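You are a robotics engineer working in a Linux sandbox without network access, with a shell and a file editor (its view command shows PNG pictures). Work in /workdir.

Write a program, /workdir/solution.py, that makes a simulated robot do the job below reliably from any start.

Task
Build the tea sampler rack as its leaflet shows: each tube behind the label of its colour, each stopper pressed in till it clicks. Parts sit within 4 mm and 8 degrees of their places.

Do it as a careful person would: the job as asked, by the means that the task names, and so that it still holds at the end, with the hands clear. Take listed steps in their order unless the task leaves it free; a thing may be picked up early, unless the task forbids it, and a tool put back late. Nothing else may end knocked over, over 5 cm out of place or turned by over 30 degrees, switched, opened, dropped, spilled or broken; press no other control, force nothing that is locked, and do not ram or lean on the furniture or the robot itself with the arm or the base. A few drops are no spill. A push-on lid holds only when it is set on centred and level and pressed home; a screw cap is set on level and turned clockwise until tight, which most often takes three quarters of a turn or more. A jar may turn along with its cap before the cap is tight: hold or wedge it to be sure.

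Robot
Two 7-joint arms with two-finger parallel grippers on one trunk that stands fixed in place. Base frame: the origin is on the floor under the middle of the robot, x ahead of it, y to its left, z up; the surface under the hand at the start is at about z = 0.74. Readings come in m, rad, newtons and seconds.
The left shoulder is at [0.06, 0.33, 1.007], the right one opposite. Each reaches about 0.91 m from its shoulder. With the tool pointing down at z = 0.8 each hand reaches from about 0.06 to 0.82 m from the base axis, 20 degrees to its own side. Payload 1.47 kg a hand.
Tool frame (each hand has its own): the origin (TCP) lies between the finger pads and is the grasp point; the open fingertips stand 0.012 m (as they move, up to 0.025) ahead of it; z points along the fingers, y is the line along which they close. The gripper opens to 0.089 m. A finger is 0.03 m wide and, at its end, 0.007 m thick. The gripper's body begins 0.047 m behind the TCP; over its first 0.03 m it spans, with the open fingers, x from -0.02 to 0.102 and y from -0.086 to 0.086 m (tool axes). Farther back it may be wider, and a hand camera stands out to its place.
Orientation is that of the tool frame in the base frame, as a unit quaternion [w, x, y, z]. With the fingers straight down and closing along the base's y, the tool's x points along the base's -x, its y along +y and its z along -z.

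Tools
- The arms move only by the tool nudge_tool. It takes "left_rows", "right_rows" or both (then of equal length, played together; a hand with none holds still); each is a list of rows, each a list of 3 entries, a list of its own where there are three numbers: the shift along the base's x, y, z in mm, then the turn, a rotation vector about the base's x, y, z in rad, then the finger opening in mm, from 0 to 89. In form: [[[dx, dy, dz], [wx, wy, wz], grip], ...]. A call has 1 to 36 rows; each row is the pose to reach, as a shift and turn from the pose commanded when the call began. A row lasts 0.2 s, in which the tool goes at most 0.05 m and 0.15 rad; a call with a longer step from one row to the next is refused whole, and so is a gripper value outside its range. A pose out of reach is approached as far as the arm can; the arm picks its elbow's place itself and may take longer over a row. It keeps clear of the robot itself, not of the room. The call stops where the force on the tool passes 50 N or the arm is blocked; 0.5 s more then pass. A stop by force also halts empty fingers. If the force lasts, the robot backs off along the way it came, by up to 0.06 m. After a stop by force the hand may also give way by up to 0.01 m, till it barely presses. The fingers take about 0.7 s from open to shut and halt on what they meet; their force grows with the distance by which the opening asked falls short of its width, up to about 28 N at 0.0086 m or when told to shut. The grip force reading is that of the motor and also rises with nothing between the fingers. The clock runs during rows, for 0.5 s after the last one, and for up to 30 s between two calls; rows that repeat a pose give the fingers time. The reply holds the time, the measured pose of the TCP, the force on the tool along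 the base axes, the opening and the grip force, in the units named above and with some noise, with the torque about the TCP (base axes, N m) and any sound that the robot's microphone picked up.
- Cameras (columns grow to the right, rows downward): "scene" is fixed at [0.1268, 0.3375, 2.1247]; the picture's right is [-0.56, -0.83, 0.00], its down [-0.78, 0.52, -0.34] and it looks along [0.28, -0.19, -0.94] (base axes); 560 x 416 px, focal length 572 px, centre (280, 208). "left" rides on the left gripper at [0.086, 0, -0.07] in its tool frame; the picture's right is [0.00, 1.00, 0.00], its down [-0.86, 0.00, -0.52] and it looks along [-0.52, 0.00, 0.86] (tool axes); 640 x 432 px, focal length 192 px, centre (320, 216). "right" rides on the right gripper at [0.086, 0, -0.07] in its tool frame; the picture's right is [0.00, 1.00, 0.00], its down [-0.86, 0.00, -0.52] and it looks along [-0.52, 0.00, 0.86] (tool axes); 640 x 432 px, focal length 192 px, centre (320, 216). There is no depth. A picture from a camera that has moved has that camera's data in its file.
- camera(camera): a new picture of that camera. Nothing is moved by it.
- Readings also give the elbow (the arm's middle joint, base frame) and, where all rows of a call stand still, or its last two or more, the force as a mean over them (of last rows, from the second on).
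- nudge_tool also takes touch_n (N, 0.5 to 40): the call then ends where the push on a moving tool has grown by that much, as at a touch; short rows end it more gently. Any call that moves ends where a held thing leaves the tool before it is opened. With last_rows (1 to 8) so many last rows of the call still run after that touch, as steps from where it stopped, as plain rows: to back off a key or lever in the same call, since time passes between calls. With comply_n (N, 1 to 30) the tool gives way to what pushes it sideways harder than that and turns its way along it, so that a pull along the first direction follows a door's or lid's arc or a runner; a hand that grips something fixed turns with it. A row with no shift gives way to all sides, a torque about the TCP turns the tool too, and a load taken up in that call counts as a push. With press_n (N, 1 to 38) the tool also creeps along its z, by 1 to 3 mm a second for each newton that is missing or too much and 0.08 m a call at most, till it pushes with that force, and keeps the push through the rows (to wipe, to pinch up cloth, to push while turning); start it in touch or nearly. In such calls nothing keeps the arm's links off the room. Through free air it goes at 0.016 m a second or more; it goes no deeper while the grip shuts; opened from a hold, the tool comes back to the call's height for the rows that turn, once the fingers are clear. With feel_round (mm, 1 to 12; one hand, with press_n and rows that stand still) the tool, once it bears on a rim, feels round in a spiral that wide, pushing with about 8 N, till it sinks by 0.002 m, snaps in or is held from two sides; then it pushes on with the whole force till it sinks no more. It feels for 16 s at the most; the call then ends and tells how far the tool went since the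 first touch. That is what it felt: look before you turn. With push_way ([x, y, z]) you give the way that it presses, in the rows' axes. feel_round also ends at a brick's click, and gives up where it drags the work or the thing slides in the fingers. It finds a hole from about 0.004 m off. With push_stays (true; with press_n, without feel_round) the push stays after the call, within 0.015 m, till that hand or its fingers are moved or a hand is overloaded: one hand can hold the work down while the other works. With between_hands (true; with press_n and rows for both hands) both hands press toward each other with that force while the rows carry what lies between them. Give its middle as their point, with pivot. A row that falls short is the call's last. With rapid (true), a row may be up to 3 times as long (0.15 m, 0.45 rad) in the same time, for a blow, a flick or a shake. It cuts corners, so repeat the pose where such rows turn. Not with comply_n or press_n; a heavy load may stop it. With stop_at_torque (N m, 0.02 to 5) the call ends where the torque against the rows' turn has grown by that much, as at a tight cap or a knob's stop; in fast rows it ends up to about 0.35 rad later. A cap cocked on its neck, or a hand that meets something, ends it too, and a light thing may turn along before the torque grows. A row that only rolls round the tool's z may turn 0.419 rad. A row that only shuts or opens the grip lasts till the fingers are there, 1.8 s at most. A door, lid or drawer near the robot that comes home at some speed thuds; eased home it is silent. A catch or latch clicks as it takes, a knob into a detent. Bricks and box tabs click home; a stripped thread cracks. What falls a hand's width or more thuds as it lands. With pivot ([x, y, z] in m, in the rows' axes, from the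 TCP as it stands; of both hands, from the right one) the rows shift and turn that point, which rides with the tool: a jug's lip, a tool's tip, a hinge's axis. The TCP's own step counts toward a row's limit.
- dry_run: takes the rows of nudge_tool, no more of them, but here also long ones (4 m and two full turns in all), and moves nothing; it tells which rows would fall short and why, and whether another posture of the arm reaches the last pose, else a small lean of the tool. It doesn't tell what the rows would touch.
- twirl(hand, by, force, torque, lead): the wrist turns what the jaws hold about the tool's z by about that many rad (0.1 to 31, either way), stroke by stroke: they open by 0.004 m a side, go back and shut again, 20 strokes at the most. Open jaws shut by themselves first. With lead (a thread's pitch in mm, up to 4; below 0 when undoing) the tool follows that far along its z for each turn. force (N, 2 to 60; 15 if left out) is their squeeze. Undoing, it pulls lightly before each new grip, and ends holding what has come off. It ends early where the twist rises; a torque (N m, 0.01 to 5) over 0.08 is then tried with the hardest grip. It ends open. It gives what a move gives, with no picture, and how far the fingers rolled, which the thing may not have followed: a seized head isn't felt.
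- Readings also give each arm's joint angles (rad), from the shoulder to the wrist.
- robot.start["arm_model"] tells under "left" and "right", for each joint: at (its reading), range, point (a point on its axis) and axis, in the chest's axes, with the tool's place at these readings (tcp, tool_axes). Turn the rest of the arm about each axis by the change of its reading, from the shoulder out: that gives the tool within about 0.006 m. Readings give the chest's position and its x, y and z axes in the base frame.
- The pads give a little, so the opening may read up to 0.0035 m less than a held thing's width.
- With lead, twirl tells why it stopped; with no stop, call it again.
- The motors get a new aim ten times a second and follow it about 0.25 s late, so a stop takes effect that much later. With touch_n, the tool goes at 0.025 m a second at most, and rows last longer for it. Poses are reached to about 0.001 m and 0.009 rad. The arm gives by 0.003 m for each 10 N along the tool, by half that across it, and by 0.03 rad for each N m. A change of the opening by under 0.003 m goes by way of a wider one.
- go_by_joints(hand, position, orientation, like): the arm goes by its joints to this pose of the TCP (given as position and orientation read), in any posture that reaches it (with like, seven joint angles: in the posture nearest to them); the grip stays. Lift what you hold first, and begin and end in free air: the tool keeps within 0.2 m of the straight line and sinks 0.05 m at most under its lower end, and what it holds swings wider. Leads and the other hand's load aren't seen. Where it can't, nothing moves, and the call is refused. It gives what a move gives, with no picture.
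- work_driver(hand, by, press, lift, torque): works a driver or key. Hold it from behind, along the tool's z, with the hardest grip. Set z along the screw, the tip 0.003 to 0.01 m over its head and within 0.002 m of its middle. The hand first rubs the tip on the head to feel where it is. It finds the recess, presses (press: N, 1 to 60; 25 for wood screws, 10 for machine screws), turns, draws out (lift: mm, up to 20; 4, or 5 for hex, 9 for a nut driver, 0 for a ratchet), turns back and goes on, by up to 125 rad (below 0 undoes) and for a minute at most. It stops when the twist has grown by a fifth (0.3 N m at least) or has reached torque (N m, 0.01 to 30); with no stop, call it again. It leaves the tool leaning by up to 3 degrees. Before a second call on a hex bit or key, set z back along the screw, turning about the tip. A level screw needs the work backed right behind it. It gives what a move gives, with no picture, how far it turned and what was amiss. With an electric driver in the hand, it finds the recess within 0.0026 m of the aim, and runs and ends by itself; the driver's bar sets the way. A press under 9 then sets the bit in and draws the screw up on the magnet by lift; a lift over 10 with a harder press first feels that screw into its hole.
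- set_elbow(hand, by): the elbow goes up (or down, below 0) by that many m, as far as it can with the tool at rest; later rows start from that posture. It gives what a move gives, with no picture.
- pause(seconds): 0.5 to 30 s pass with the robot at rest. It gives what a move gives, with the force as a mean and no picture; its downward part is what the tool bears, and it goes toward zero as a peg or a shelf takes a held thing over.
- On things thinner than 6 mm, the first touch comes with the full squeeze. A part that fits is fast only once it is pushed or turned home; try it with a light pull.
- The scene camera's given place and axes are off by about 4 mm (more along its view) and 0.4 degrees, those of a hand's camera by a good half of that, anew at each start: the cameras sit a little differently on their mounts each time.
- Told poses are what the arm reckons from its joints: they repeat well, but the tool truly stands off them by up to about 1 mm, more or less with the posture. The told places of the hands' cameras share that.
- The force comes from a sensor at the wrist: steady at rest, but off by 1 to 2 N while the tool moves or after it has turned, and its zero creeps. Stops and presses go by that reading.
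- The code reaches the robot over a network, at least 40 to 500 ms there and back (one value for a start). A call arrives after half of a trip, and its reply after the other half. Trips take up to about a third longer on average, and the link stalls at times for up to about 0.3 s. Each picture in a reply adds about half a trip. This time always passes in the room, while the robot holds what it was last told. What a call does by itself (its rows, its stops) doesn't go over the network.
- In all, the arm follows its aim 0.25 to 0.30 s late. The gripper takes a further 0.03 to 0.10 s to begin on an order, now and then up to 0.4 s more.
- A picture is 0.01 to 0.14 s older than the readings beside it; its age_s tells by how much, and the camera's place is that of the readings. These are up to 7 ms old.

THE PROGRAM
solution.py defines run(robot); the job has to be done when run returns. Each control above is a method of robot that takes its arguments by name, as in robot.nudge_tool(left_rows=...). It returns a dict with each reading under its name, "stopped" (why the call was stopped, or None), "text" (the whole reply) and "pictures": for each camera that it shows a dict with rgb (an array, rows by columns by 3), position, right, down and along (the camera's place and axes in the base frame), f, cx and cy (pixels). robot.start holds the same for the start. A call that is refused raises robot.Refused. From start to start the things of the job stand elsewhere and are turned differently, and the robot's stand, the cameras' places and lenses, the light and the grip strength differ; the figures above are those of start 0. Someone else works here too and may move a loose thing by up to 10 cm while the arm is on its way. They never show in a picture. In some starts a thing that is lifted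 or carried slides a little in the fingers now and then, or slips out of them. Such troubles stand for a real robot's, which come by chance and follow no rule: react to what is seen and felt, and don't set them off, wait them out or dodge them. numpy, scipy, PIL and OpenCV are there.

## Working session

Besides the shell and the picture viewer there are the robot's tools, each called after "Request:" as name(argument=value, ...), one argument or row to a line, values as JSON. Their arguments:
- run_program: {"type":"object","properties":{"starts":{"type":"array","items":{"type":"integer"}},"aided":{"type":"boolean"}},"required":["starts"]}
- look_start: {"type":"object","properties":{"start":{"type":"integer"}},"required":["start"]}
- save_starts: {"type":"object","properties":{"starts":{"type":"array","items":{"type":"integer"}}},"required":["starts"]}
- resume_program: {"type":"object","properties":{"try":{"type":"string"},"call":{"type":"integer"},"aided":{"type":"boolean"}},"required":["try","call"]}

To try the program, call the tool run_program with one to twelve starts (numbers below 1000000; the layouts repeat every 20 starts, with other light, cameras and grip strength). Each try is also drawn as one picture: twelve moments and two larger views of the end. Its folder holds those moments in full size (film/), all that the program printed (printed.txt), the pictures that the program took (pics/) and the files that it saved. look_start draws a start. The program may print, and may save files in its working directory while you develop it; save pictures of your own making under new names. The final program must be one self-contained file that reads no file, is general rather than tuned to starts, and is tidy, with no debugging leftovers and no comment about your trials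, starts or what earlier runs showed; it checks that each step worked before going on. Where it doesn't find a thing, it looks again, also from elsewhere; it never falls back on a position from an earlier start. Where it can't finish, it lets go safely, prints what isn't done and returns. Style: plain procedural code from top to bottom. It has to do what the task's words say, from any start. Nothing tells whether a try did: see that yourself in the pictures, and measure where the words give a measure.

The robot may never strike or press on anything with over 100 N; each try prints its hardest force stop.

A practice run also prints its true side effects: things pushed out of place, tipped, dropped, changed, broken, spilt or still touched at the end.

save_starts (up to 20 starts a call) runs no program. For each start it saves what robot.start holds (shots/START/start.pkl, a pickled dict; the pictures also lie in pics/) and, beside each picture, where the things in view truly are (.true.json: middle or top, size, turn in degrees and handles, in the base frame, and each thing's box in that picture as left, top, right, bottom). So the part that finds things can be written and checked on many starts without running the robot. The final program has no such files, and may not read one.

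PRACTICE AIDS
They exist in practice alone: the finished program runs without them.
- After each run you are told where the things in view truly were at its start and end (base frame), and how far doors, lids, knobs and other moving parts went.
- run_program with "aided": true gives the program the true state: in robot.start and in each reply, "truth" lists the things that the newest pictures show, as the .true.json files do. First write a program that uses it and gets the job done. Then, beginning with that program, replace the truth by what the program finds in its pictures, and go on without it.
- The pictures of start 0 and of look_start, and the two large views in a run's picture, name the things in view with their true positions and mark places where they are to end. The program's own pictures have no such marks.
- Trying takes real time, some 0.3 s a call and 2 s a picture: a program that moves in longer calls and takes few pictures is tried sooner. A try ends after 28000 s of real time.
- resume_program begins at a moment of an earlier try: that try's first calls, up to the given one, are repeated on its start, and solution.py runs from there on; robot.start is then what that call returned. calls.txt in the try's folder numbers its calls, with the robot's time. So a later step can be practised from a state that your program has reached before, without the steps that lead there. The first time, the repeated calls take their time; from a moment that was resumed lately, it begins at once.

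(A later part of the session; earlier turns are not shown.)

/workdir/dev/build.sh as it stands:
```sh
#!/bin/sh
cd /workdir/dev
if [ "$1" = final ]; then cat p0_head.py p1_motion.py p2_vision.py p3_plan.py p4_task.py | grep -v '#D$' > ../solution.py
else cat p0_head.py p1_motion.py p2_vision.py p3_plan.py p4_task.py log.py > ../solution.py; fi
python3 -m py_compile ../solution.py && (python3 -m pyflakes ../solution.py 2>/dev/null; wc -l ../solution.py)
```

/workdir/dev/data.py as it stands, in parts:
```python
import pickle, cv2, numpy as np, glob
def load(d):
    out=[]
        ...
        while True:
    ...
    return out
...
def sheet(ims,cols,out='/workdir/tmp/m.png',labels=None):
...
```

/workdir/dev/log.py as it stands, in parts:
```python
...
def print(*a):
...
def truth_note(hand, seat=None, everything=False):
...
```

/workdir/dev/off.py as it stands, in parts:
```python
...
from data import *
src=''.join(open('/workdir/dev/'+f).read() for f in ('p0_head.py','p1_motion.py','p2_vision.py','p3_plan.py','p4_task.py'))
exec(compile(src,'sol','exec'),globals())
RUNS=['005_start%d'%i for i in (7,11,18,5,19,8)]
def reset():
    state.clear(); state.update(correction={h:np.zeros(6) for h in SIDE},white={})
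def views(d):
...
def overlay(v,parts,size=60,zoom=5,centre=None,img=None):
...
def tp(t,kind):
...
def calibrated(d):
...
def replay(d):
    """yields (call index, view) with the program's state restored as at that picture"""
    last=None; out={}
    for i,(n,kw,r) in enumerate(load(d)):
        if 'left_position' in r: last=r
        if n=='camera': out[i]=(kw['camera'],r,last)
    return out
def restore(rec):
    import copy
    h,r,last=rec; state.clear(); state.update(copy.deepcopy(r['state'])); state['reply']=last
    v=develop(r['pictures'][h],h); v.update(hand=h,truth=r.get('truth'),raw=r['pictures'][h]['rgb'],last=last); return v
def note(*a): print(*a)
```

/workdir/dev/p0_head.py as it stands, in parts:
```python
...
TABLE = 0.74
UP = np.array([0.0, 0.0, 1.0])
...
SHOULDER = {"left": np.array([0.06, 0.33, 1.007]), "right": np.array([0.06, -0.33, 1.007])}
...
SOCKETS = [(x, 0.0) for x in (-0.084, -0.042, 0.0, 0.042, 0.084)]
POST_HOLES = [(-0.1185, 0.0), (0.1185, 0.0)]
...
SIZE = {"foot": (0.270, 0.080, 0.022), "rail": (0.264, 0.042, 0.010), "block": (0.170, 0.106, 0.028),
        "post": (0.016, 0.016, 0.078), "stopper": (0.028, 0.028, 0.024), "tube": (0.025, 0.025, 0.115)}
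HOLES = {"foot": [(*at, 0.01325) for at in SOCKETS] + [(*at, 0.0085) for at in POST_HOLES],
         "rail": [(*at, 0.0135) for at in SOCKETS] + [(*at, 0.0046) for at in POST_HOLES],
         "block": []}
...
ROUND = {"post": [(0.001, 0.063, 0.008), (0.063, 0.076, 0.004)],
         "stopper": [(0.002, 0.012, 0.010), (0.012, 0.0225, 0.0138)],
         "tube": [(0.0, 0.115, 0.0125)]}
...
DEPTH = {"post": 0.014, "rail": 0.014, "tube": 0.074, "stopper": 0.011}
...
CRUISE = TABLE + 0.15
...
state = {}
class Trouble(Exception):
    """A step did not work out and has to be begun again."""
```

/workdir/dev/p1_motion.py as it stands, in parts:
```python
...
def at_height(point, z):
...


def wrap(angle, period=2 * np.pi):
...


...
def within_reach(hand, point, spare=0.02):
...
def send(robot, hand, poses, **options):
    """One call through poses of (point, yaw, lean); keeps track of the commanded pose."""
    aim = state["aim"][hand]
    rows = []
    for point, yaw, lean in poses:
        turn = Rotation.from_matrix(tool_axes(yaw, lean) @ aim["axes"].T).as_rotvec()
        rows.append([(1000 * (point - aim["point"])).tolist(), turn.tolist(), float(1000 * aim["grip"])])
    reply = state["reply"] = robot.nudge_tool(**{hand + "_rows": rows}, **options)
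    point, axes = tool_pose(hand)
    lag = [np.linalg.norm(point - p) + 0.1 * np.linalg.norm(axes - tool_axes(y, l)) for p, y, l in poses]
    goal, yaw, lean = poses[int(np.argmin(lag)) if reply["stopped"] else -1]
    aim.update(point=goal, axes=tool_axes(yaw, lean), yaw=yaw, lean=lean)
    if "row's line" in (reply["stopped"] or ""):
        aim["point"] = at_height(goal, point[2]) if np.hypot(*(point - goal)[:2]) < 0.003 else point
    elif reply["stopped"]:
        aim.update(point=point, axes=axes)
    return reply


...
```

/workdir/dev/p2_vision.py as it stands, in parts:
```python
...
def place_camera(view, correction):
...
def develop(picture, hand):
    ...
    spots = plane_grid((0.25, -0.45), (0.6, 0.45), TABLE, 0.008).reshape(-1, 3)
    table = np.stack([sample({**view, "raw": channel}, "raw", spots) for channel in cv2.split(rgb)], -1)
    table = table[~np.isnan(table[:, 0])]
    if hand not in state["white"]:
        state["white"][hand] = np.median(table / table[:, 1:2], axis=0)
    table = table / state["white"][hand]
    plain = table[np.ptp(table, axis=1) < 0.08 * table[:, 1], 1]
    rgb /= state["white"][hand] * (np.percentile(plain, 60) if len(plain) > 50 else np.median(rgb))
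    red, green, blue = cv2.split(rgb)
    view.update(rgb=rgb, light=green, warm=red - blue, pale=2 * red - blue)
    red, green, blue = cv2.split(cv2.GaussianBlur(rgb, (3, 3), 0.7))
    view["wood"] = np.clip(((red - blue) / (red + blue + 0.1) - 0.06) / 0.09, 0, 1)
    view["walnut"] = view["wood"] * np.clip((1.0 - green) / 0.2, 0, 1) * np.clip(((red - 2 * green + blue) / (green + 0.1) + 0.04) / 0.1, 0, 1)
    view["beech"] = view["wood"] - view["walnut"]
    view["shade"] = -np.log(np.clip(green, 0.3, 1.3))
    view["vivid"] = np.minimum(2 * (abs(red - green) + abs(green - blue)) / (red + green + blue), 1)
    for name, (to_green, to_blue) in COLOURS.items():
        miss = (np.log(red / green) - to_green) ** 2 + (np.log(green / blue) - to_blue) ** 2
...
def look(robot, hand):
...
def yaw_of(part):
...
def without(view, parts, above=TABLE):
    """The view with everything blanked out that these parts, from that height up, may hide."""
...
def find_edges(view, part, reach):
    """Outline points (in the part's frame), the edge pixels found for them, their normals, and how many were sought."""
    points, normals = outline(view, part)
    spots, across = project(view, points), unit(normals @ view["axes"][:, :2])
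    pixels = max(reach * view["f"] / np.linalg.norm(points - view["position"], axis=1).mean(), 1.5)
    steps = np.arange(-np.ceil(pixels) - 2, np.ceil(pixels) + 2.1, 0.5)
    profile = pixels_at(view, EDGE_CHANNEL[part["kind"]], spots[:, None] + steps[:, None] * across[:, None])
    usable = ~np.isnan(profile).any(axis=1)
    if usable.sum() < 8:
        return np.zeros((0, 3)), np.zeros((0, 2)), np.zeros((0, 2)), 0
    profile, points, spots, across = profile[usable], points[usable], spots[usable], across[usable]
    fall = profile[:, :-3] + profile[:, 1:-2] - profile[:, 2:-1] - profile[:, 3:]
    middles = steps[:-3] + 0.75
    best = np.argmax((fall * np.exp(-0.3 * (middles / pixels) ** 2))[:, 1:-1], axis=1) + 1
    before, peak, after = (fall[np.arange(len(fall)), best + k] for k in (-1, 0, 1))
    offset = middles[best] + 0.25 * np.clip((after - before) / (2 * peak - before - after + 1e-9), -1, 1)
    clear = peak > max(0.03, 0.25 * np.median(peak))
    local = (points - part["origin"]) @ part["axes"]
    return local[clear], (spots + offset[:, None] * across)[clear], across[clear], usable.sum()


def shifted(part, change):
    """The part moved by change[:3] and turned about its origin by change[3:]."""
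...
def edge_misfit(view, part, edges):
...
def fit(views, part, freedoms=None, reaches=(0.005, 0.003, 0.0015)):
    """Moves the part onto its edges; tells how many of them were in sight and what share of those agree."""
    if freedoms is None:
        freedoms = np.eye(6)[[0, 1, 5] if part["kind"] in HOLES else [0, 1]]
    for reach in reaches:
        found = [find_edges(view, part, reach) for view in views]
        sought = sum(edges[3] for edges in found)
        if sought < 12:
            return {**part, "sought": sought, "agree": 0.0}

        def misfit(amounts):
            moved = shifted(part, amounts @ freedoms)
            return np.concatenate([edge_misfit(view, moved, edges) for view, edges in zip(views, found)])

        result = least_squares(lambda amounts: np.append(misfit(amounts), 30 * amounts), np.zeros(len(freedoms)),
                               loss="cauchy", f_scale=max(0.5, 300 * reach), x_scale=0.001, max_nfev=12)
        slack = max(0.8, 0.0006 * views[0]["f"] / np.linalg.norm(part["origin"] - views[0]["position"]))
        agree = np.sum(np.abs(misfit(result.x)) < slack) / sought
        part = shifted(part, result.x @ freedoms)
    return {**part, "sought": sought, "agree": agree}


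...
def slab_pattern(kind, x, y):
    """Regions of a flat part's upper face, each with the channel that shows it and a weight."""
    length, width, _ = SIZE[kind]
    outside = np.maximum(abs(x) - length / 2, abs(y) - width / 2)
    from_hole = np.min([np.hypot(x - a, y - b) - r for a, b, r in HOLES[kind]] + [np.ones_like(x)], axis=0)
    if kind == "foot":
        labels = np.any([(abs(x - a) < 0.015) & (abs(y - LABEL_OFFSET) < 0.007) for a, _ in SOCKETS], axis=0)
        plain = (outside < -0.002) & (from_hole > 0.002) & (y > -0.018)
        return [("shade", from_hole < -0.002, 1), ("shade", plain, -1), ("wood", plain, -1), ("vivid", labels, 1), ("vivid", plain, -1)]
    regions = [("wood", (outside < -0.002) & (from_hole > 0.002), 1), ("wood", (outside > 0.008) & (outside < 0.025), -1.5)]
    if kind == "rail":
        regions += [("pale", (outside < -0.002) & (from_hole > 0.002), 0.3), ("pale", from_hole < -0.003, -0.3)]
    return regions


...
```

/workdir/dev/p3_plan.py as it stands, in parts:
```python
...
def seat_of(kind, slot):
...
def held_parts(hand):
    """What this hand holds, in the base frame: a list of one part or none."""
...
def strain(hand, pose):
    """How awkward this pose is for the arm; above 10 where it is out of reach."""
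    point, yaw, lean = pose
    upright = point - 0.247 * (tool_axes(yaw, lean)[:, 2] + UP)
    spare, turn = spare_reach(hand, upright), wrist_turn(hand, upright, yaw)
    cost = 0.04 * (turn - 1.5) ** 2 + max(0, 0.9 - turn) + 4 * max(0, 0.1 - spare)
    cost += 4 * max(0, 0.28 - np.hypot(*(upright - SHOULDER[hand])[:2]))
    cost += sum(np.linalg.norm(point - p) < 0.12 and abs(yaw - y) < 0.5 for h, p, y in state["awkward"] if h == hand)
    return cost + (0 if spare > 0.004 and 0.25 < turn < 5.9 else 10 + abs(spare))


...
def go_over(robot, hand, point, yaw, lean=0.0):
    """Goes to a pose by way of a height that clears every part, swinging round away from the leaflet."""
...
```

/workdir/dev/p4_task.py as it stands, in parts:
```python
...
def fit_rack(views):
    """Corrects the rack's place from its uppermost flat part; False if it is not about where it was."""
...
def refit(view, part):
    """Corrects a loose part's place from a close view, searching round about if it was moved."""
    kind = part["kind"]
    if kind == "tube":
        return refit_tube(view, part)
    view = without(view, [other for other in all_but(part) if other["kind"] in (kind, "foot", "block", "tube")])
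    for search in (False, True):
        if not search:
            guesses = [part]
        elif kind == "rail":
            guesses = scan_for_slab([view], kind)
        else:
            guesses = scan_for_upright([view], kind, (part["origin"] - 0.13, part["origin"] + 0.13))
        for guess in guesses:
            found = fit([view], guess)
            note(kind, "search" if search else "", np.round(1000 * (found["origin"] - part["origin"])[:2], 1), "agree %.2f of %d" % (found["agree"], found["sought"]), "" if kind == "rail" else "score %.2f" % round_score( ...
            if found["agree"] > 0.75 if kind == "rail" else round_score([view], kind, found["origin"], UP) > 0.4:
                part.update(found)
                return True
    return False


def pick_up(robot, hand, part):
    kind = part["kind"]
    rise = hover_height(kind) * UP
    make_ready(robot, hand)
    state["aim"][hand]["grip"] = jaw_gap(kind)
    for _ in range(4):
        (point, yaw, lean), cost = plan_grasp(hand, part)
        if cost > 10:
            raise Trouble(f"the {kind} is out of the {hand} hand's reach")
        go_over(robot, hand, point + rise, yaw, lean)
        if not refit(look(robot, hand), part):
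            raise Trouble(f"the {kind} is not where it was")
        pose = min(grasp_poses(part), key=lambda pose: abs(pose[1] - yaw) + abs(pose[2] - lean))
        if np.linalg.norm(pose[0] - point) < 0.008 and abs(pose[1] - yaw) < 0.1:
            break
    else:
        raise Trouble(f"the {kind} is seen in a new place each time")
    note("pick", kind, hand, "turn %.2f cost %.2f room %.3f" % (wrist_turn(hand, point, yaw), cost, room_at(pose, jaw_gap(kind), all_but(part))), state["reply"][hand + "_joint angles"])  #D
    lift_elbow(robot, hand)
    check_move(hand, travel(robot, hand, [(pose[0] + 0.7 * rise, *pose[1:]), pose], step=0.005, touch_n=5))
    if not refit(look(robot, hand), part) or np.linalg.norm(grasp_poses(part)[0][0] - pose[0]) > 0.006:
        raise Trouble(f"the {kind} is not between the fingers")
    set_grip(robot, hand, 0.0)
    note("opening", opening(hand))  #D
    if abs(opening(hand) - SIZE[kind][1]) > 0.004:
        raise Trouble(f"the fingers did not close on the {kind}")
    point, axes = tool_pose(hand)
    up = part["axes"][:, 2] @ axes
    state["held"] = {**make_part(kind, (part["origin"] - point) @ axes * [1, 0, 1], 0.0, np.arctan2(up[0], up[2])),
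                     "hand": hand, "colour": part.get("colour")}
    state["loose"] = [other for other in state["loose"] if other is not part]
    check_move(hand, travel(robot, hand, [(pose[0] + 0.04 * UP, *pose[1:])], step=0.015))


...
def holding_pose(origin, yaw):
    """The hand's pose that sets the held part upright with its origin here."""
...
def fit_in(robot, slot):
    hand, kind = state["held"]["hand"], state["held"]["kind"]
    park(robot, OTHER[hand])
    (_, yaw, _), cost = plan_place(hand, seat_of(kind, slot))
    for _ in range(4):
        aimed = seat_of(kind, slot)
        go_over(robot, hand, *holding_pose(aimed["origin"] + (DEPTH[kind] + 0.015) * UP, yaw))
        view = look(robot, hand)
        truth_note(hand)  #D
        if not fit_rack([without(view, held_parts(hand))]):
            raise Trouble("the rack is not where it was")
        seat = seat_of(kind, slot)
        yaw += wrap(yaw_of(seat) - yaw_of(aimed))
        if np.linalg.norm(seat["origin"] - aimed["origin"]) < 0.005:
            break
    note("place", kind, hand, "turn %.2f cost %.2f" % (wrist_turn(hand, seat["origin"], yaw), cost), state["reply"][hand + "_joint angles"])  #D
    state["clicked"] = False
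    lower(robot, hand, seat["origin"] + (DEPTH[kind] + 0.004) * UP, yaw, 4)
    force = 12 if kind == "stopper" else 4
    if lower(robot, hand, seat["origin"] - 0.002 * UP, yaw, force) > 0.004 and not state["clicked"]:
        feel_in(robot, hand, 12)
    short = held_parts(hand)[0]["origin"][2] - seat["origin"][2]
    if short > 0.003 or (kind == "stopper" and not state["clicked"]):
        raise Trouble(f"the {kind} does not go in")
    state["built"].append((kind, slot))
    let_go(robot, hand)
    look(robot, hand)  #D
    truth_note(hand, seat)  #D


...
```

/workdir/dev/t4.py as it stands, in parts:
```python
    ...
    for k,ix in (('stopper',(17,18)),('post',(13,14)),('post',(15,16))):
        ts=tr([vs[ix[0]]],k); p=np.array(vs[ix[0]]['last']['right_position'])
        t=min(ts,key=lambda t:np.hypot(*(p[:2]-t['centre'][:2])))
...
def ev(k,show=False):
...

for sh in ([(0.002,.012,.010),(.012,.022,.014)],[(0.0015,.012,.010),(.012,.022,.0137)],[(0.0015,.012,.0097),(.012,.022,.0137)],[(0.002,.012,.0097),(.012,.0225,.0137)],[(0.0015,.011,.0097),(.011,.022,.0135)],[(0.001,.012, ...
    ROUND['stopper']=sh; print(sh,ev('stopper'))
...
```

View /workdir/tmp/m.png

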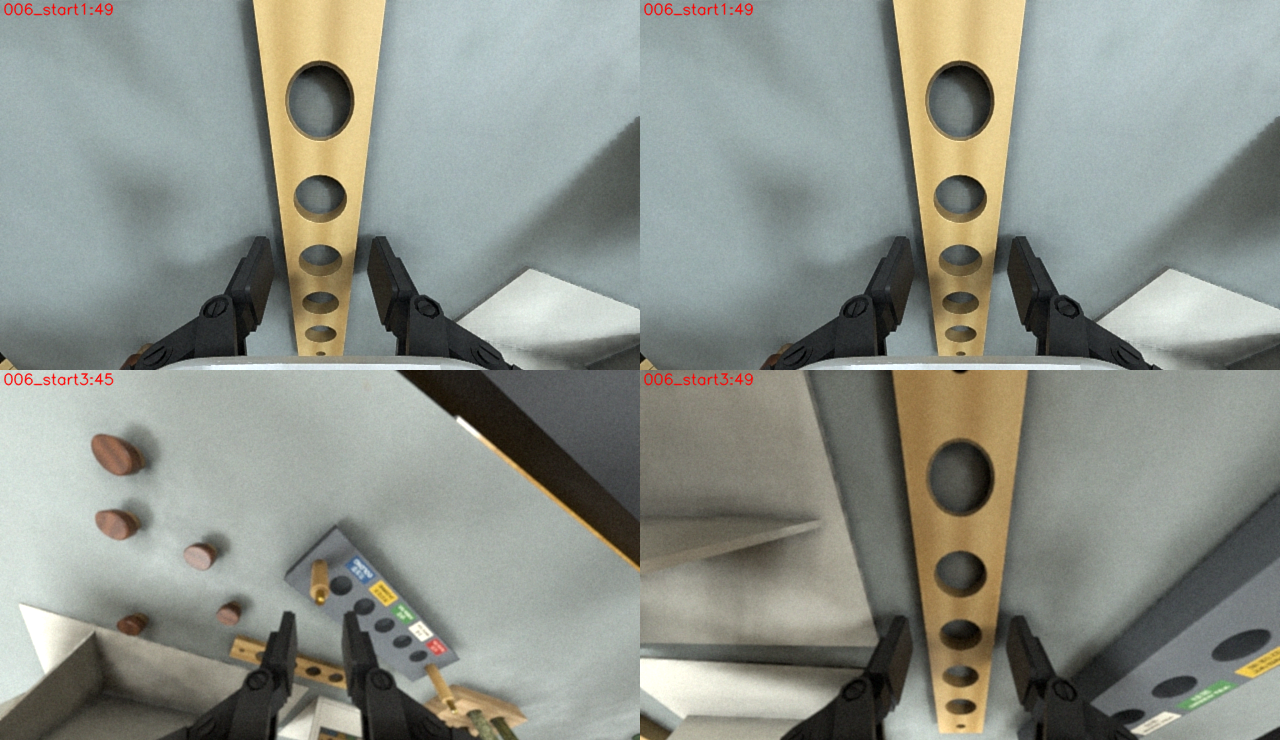

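```bash
cd /workdir/dev; cat > t7.py <<'EOF'
from off import *
for d,ix in (('006_start1',(26,27,28,40,41,42)),('006_start3',(26,27,28,40,41,42))):
    L=load(d)
    for i in ix:
        n,kw,r=L[i]
        if n=='nudge_tool': print(d,i,r['right_position'],r['right_force'],[ (k,v) for k,v in r.items() if not k.startswith(('left','right','chest')) and k not in('text','pictures','truth','stopped')])
vs=[]
for d,ix in (('006_start1',(47,49)),('006_start3',(47,49,63))):
    R=replay(d)
    for i in ix:
        v=restore(R[i]); vs.append((v,[p for p in state['loose'] if p['kind']=='rail'][0]))
for d in RUNS:
    v=calibrated(d)[19]; vs.append((v,tp([t for t in v['truth'] if 'rail' in t['name']][0],'rail')))
for inset,rh in ((0,0),(0.0005,0.0005),(0,0.0005),(0,0.0008),(0.0003,0.0003),(0.0008,0.0008),(0.0005,0)):
    SIZE['rail']=(0.264-2*inset,0.042-2*inset,0.010); HOLES['rail']=[(*at,0.0135+rh) for at in SOCKETS]+[(*at,0.0046+rh) for at in POST_HOLES]
    print(inset,rh,np.round([fit([v],p)['agree'] for v,p in vs],2))
SIZE['rail']=(0.264,0.042,0.010); HOLES['rail']=[(*at,0.0135) for at in SOCKETS]+[(*at,0.0046) for at in POST_HOLES]
sheet([overlay(v,[fit([v],p)],size=300,zoom=2,centre=(320,190)) for v,p in vs[3:5]],2)
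EOF
python3 t7.py
```

```text
006_start1 26 [0.2843, -0.0421, 0.8257] [-0.1, 0.0, -0.2] [('t', 56.3)]
006_start1 27 [0.2851, -0.0418, 0.8217] [0.1, -0.3, 0.6] [('t', 58.1), ('stopped in row 5 (right hand)', "the force on the tool changed by as much as was asked; the commanded pose now lies on the row's line, as far along as the tool got")]
006_start1 28 [0.2854, -0.0417, 0.8081] [0.1, -0.1, 0.1] [('t', 62.8), ('the right tool went since the first touch', [0.0003, 0.0, -0.0133]), ('stopped in row 3 (right hand)', 'it sank and bears again, or is held from two sides; the commanded pose is now the measured one')]
006_start1 40 [0.2655, 0.1935, 0.8261] [0.2, 0.1, 0.0] [('t', 88.3)]
006_start1 41 [0.2657, 0.1935, 0.8215] [-0.1, -0.3, -0.1] [('t', 90.1), ('stopped in row 5 (right hand)', "the force on the tool changed by as much as was asked; the commanded pose now lies on the row's line, as far along as the tool got")]
006_start1 42 [0.265, 0.1926, 0.8081] [-0.4, -0.7, 0.8] [('t', 93.5), ('the right tool went since the first touch', [-0.0006, -0.001, -0.0135]), ('stopped in row 3 (right hand)', 'it sank and bears again, or is held from two sides; the commanded pose is now the measured one')]
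006_start3 27 [0.3594, -0.4201, 1.0597] [1.0, -0.4, -0.5] [('t', 52.0)]
006_start3 28 [0.3594, -0.4201, 1.0597] [0.7, -0.1, -0.4] [('t', 53.6), ('stopped in row 5 (left hand)', "the force on the tool changed by as much as was asked; the commanded pose now lies on the row's line, as far along as the tool got")]
006_start3 41 [0.3594, -0.4201, 1.0597] [0.6, -0.4, -0.2] [('t', 75.7)]
006_start3 42 [0.3594, -0.4201, 1.0597] [0.6, 0.1, -0.1] [('t', 78.5), ('stopped in row 10 (left hand)', "the force on the tool changed by as much as was asked; the commanded pose now lies on the row's line, as far along as the tool got")]
0 0 [0.97 0.9  0.75 0.6  0.58 0.98 1.   0.92 0.95 1.   0.97]
0.0005 0.0005 [0.65 0.52 0.44 0.48 0.45 0.83 0.88 0.62 0.51 0.78 0.55]
0 0.0005 [0.86 0.78 0.62 0.49 0.51 0.75 0.94 0.67 0.73 0.85 0.7 ]
0 0.0008 [0.7  0.67 0.58 0.41 0.44 0.61 0.75 0.61 0.66 0.69 0.63]
0.0003 0.0003 [0.87 0.65 0.54 0.41 0.41 0.92 0.98 0.83 0.7  0.96 0.7 ]
0.0008 0.0008 [0.5  0.46 0.46 0.43 0.42 0.56 0.53 0.46 0.48 0.53 0.45]
0.0005 0 [0.77 0.55 0.49 0.5  0.44 0.97 0.95 0.79 0.66 0.97 0.76]
```

View /workdir/tmp/m.png

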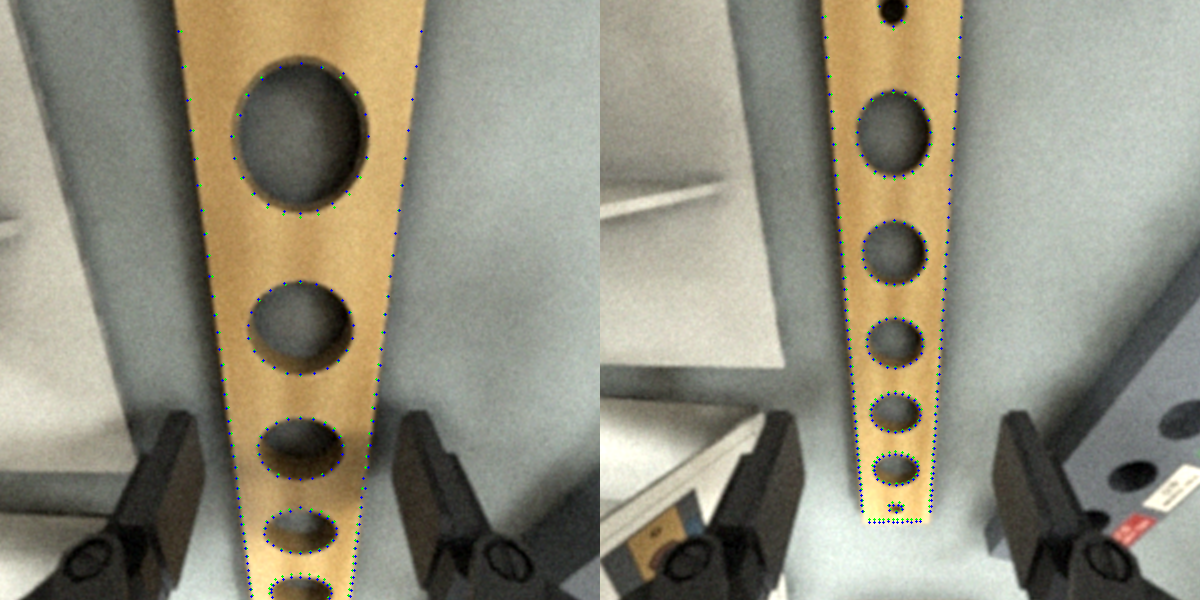

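```bash
cd /workdir/dev; grep -v survey ../runs/006_start3/notes.txt | cut -c1-150 | sed -n '1,29p' | grep -E "calib|rack|post  |TRUTH|lower|elbow"; cat > t8.py <<'EOF'
from off import *
R=replay('006_start3')
for i in (47,49,63):
    v=restore(R[i]); p=[p for p in state['loose'] if p['kind']=='rail'][0]
    f=fit([v],p); g=fit([v],f,np.eye(6)); h=fit([v],f,np.eye(6)[[0,1,2,5]])
    print(i,f['agree'],g['agree'],np.round(1000*(g['origin']-f['origin']),1),np.round(1000*Rotation.from_matrix(g['axes']@f['axes'].T).as_rotvec(),1),h['agree'],np.round(1000*(h['origin']-f['origin']),1), R[i][1]['pictures']['left']['age_s'], v['last']['left_position'], v['told'][0])
print(np.round(state['correction']['left']*1000,1))
EOF
python3 t8.py
```

```text
[2] elbow right [0.75, -0.833, -0.691, 2.26, -0.489, 1.58, -1.712] -> [0.031, -0.59, -0.243, 2.29, -0.133, 1.429, -2.101] [ 0.2  0.2 -0.3]
[18] calibrated left [-0.  -2.9 -1.6  2.1  0.9  0.2] agree 0.98
[20] post  [-0.8 -3. ] agree 0.91 of 95 score 0.81
[22] post  [0.7 0.5] agree 0.49 of 101 score 0.74
[26] TRUTH held post [ 2.1  0.  -0.1] tilt 0
[26] rack foot [-0.1 -0.4] -0.10 deg agree 0.90 of 72
[27] lower [-0.1 -0.1 -0. ] sag [-0.2 -0.3] [0.0, -0.1, -0.1] False None
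[28] lower [ 0.1  0.2 15.1] sag [-0.1 -0.1] [-0.2, 0.4, 0.4] True None
[32] TRUTH seat post [-1.  -0.9  0. ] tilt 0
[34] post  [ 4.  -0.4] agree 0.88 of 95 score 0.68
[36] post  [0.9 0.6] agree 0.53 of 101 score 0.78
[40] TRUTH held post [2.2 0.2 0.2] tilt 0
[40] rack foot [1.  1.4] 0.15 deg agree 0.89 of 80
[41] lower [-0.9  0.1 -0.5] sag [-0.6  0.6] [0.1, 0.3, -0.2] False None
[42] lower [0.6 0.4 2. ] sag [0.3 0.6] [-0.4, -0.3, 0.3] True None
[45] TRUTH seat post [-0.8 -0.9  0. ] tilt 0
47 0.752 0.872 [ 0.  -0.2  1.5] [-1.6  1.4  0.1] 0.892 [ 0.  -0.3  1.4] 0.124 [0.5305, -0.0285, 0.835] [ 0.5351 -0.114   0.9055]
49 0.6009852216748769 0.9653465346534653 [-0.  -0.9  1.6] [1.1 5.2 2.7] 0.9653465346534653 [ 0.  -0.9  1.5] 0.112 [0.53, -0.027, 0.7662] [ 0.5321 -0.113   0.8368]
63 0.576 0.852 [ 0.1 -0.8  3.2] [-2.2 -1.5  2.2] 0.848 [ 0.1 -0.9  3.1] 0.109 [0.5279, -0.0282, 0.8343] [ 0.5304 -0.1137  0.9059]
[-0.  -2.9 -1.6  2.1  0.9  0.2]
```

```bash
cd /workdir/dev; cat > t9.py <<'EOF'
from off import *
def ext(v,p):
    f=fit([v],p,np.eye(6)[[0,1,2,5]]); e=find_edges(v,f,0.002)
    fr=np.eye(6)[[0,1,2,5]]
    r=least_squares(lambda a:edge_misfit(v,shifted(f,a[:4]@fr),e)+a[4]*1000,np.zeros(5),loss='soft_l1',f_scale=0.3,x_scale=0.001)
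    g=shifted(f,r.x[:4]@fr)
    return 'dz %.1f bias %.2f rms %.2f'%(1000*(g['origin'][2]-TABLE),1000*r.x[4],np.median(abs(r.fun))*1.5)
R=replay('006_start3')
for i in sorted(R)[:12]+[47,49,63]:
    v=restore(R[i])
    if i<47:
        if i<12: continue
        st=R[47][1]['state']; place_camera(v,st['correction'][v['hand']]); p=st['foot']
    else: p=[p for p in state['loose'] if p['kind']=='rail'][0]
    if find_edges(v,p,0.002)[3]>30: print(i,v['hand'],p['kind'],np.round(v['position'],3),ext(v,p))
for d in RUNS:
    vs=calibrated(d); ft=tp([t for t in vs[2]['truth'] if 'foot' in t['name']][0],'foot')
    print(d,' | '.join(ext(vs[i],ft) for i in (10,11,12)),'|| rail',ext(vs[19],tp([t for t in vs[19]['truth'] if 'rail' in t['name']][0],'rail')))
EOF
python3 t9.py
```

```text
14 left foot [ 0.284 -0.019  0.991] dz 0.7 bias 0.36 rms 0.18
16 left foot [ 0.323 -0.06   1.071] dz 0.4 bias 0.42 rms 0.16
18 left foot [ 0.433 -0.038  0.991] dz 0.4 bias 0.37 rms 0.16
20 left foot [ 0.32  -0.213  0.939] dz 1.1 bias 0.44 rms 0.20
22 left foot [ 0.318 -0.216  0.871] dz 1.6 bias 0.40 rms 0.23
26 left foot [0.375 0.042 0.908] dz 1.0 bias 0.33 rms 0.23
32 left foot [0.375 0.042 0.947] dz 1.0 bias 0.41 rms 0.16
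34 left foot [ 0.206 -0.234  0.938] dz 1.8 bias 0.48 rms 0.17
47 left rail [ 0.535 -0.117  0.905] dz 0.9 bias 0.44 rms 0.24
49 left rail [ 0.532 -0.116  0.837] dz 1.4 bias 0.33 rms 0.26
63 left rail [ 0.53  -0.117  0.906] dz 2.4 bias 0.49 rms 0.24
005_start7 dz 0.0 bias 0.10 rms 0.17 | dz 0.2 bias 0.12 rms 0.13 | dz -0.2 bias 0.11 rms 0.13 || rail dz -1.2 bias 0.18 rms 0.17
005_start11 dz -0.2 bias 0.04 rms 0.17 | dz -0.5 bias 0.06 rms 0.15 | dz 0.1 bias 0.05 rms 0.12 || rail dz 0.0 bias 0.10 rms 0.19
005_start18 dz 0.3 bias 0.27 rms 0.13 | dz 0.8 bias 0.30 rms 0.13 | dz 0.5 bias 0.28 rms 0.14 || rail dz 1.0 bias 0.25 rms 0.18
005_start5 dz 0.7 bias 0.39 rms 0.11 | dz 0.7 bias 0.39 rms 0.12 | dz 0.4 bias 0.33 rms 0.14 || rail dz 0.8 bias 0.39 rms 0.13
005_start19 dz 0.3 bias 0.07 rms 0.16 | dz -0.3 bias 0.05 rms 0.15 | dz -0.0 bias 0.03 rms 0.18 || rail dz -0.4 bias 0.12 rms 0.20
005_start8 dz 0.4 bias 0.32 rms 0.09 | dz 0.5 bias 0.34 rms 0.10 | dz 0.5 bias 0.33 rms 0.12 || rail dz 0.7 bias 0.34 rms 0.15
```

```bash
cd /workdir/dev; python3 - <<'EOF'
s=open('p2_vision.py').read()
s=s.replace('''    red, green, blue = cv2.split(rgb)
    view.update(rgb=rgb, light=green''','''    red, green, blue = cv2.split(rgb ** 2.2)  # blur shifts no edge in linear light
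    view.update(rgb=rgb, light=green''')
s=s.replace('''regions += [("pale", (outside < -0.002) & (from_hole > 0.002), 0.3), ("pale", from_hole < -0.003, -0.3)]''','''regions += [("shade", (outside < -0.002) & (from_hole > 0.002), -0.6), ("shade", from_hole < -0.003, 0.6)]''')
s=s.replace("clear = peak > max(0.03, 0.25 * np.median(peak))","clear = peak > max(0.02, 0.15 * np.median(peak))")
open('p2_vision.py','w').write(s)
EOF
python3 t9.py | tail -9; python3 - <<'EOF'
s=open('t4.py').read()
i=s.index('for sh in'); s=s[:i]+'''
for sh in ([(0.002,.012,.010),(.012,.0225,.0138)],[(0.002,.012,.010),(.012,.022,.014)],[(0.0015,.012,.010),(.012,.022,.0137)],[(0.002,.012,.0097),(.012,.0225,.0135)],[(0.002,.013,.010),(.013,.0225,.0137)]):
    ROUND['stopper']=sh; print(sh,ev('stopper'))
for sh in ([(0.001,.064,.008),(.064,.076,.004)],[(0.001,.063,.008),(.063,.076,.004)],[(0.001,.063,.008),(.063,.077,.004)],[(0.0,.063,.008),(.063,.076,.004)]):
    ROUND['post']=sh; print(sh,ev('post'))
'''
open('t4.py','w').write(s)
EOF
python3 t4.py
```

```text
47 left rail [ 0.535 -0.117  0.905] dz 1.0 bias 0.05 rms 0.21
49 left rail [ 0.532 -0.116  0.837] dz 1.4 bias -0.05 rms 0.21
63 left rail [ 0.53  -0.117  0.906] dz 2.5 bias 0.09 rms 0.21
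005_start7 dz -0.1 bias -0.04 rms 0.17 | dz -0.0 bias -0.02 rms 0.18 | dz -0.3 bias -0.04 rms 0.15 || rail dz -1.2 bias 0.03 rms 0.18
005_start11 dz -0.1 bias -0.04 rms 0.19 | dz -0.7 bias -0.04 rms 0.13 | dz -0.0 bias -0.05 rms 0.13 || rail dz -0.0 bias 0.01 rms 0.18
005_start18 dz 0.0 bias 0.02 rms 0.15 | dz 0.3 bias 0.05 rms 0.17 | dz 0.1 bias 0.05 rms 0.16 || rail dz 0.8 bias 0.05 rms 0.18
005_start5 dz 0.2 bias 0.03 rms 0.13 | dz 0.1 bias 0.05 rms 0.12 | dz 0.0 bias 0.00 rms 0.14 || rail dz 0.6 bias 0.05 rms 0.12
005_start19 dz 0.2 bias -0.03 rms 0.16 | dz -0.3 bias -0.03 rms 0.17 | dz -0.1 bias -0.06 rms 0.18 || rail dz -0.4 bias 0.01 rms 0.19
005_start8 dz -0.1 bias 0.00 rms 0.16 | dz 0.0 bias 0.05 rms 0.12 | dz 0.1 bias 0.03 rms 0.15 || rail dz 0.3 bias 0.05 rms 0.15
[(0.002, 0.012, 0.01), (0.012, 0.0225, 0.0138)] (array([0.6 , 0.56]), np.float64(-4.63), np.float64(1.77))
[(0.002, 0.012, 0.01), (0.012, 0.022, 0.014)] (array([0.66, 0.54]), np.float64(-3.22), np.float64(2.16))
[(0.0015, 0.012, 0.01), (0.012, 0.022, 0.0137)] (array([0.56, 0.5 ]), np.float64(-4.16), np.float64(1.75))
[(0.002, 0.012, 0.0097), (0.012, 0.0225, 0.0135)] (array([0.56, 0.47]), np.float64(-4.02), np.float64(0.81))
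[(0.002, 0.013, 0.01), (0.013, 0.0225, 0.0137)] (array([0.53, 0.45]), np.float64(-6.81), np.float64(7.88))
[(0.001, 0.064, 0.008), (0.064, 0.076, 0.004)] (array([0.91, 0.72]), np.float64(0.01), np.float64(0.46))
[(0.001, 0.063, 0.008), (0.063, 0.076, 0.004)] (array([0.88, 0.67]), np.float64(0.05), np.float64(0.39))
[(0.001, 0.063, 0.008), (0.063, 0.077, 0.004)] (array([0.9 , 0.67]), np.float64(0.55), np.float64(0.57))
[(0.0, 0.063, 0.008), (0.063, 0.076, 0.004)] (array([0.89, 0.66]), np.float64(0.42), np.float64(0.47))
```

```bash
cd /workdir/dev; python3 - <<'EOF'
s=open('p2_vision.py').read()
s=s.replace('''    view.update(rgb=rgb, light=green, warm=red - blue, pale=2 * red - blue)''','''    view.update(rgb=rgb, light=green, pale=2 * red - blue, warm=rgb[..., 0] - rgb[..., 2])''')
s=s.replace('slack = max(0.8, 0.0006 * views[0]["f"] / np.linalg.norm(part["origin"] - views[0]["position"]))','slack = 0.5 + 0.0006 * views[0]["f"] / np.linalg.norm(part["origin"] - views[0]["position"])')
open('p2_vision.py','w').write(s)
s=open('p3_plan.py').read()
s=s.replace('''    cost += 4 * max(0, 0.28 - np.hypot(*(upright - SHOULDER[hand])[:2]))
''','''    cost += 2 * abs(np.hypot(*(upright - SHOULDER[hand])[:2]) - 0.35)
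''')
open('p3_plan.py','w').write(s)
s=open('p4_task.py').read()
s=s.replace('if found["agree"] > 0.75 if kind == "rail"','if found["agree"] > 0.6 if kind == "rail"')
i=s.index('    for _ in range(4):\n        aimed'); j=s.index('    note("place"')
s=s[:i]+'''    for _ in range(4):
        aimed = seat_of(kind, slot)
        origin = aimed["origin"] + (DEPTH[kind] + 0.015) * UP
        if kind == "rail":  # it would hide the foot
            aside = 0.07 * aimed["axes"][:, 1]
            origin = at_height(origin - np.sign(aside[0]) * aside, CRUISE)
        point, yaw, lean = holding_pose(origin, yaw)
        go_over(robot, hand, within_reach(hand, point, 0.004), yaw, lean)
        view = look(robot, hand)
        truth_note(hand)  #D
        if not fit_rack([without(view, held_parts(hand))]):
            raise Trouble("the rack is not where it was")
        seat = seat_of(kind, slot)
        yaw += wrap(yaw_of(seat) - yaw_of(aimed))
        if np.linalg.norm(seat["origin"] - aimed["origin"]) < 0.005:
            break
    if kind == "rail":
        go_over(robot, hand, *holding_pose(seat["origin"] + (DEPTH[kind] + 0.015) * UP, yaw))
        look(robot, hand)  #D
        truth_note(hand)  #D
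'''+s[j:]
open('p4_task.py','w').write(s)
EOF
./build.sh
```

```text
1101 ../solution.py
```

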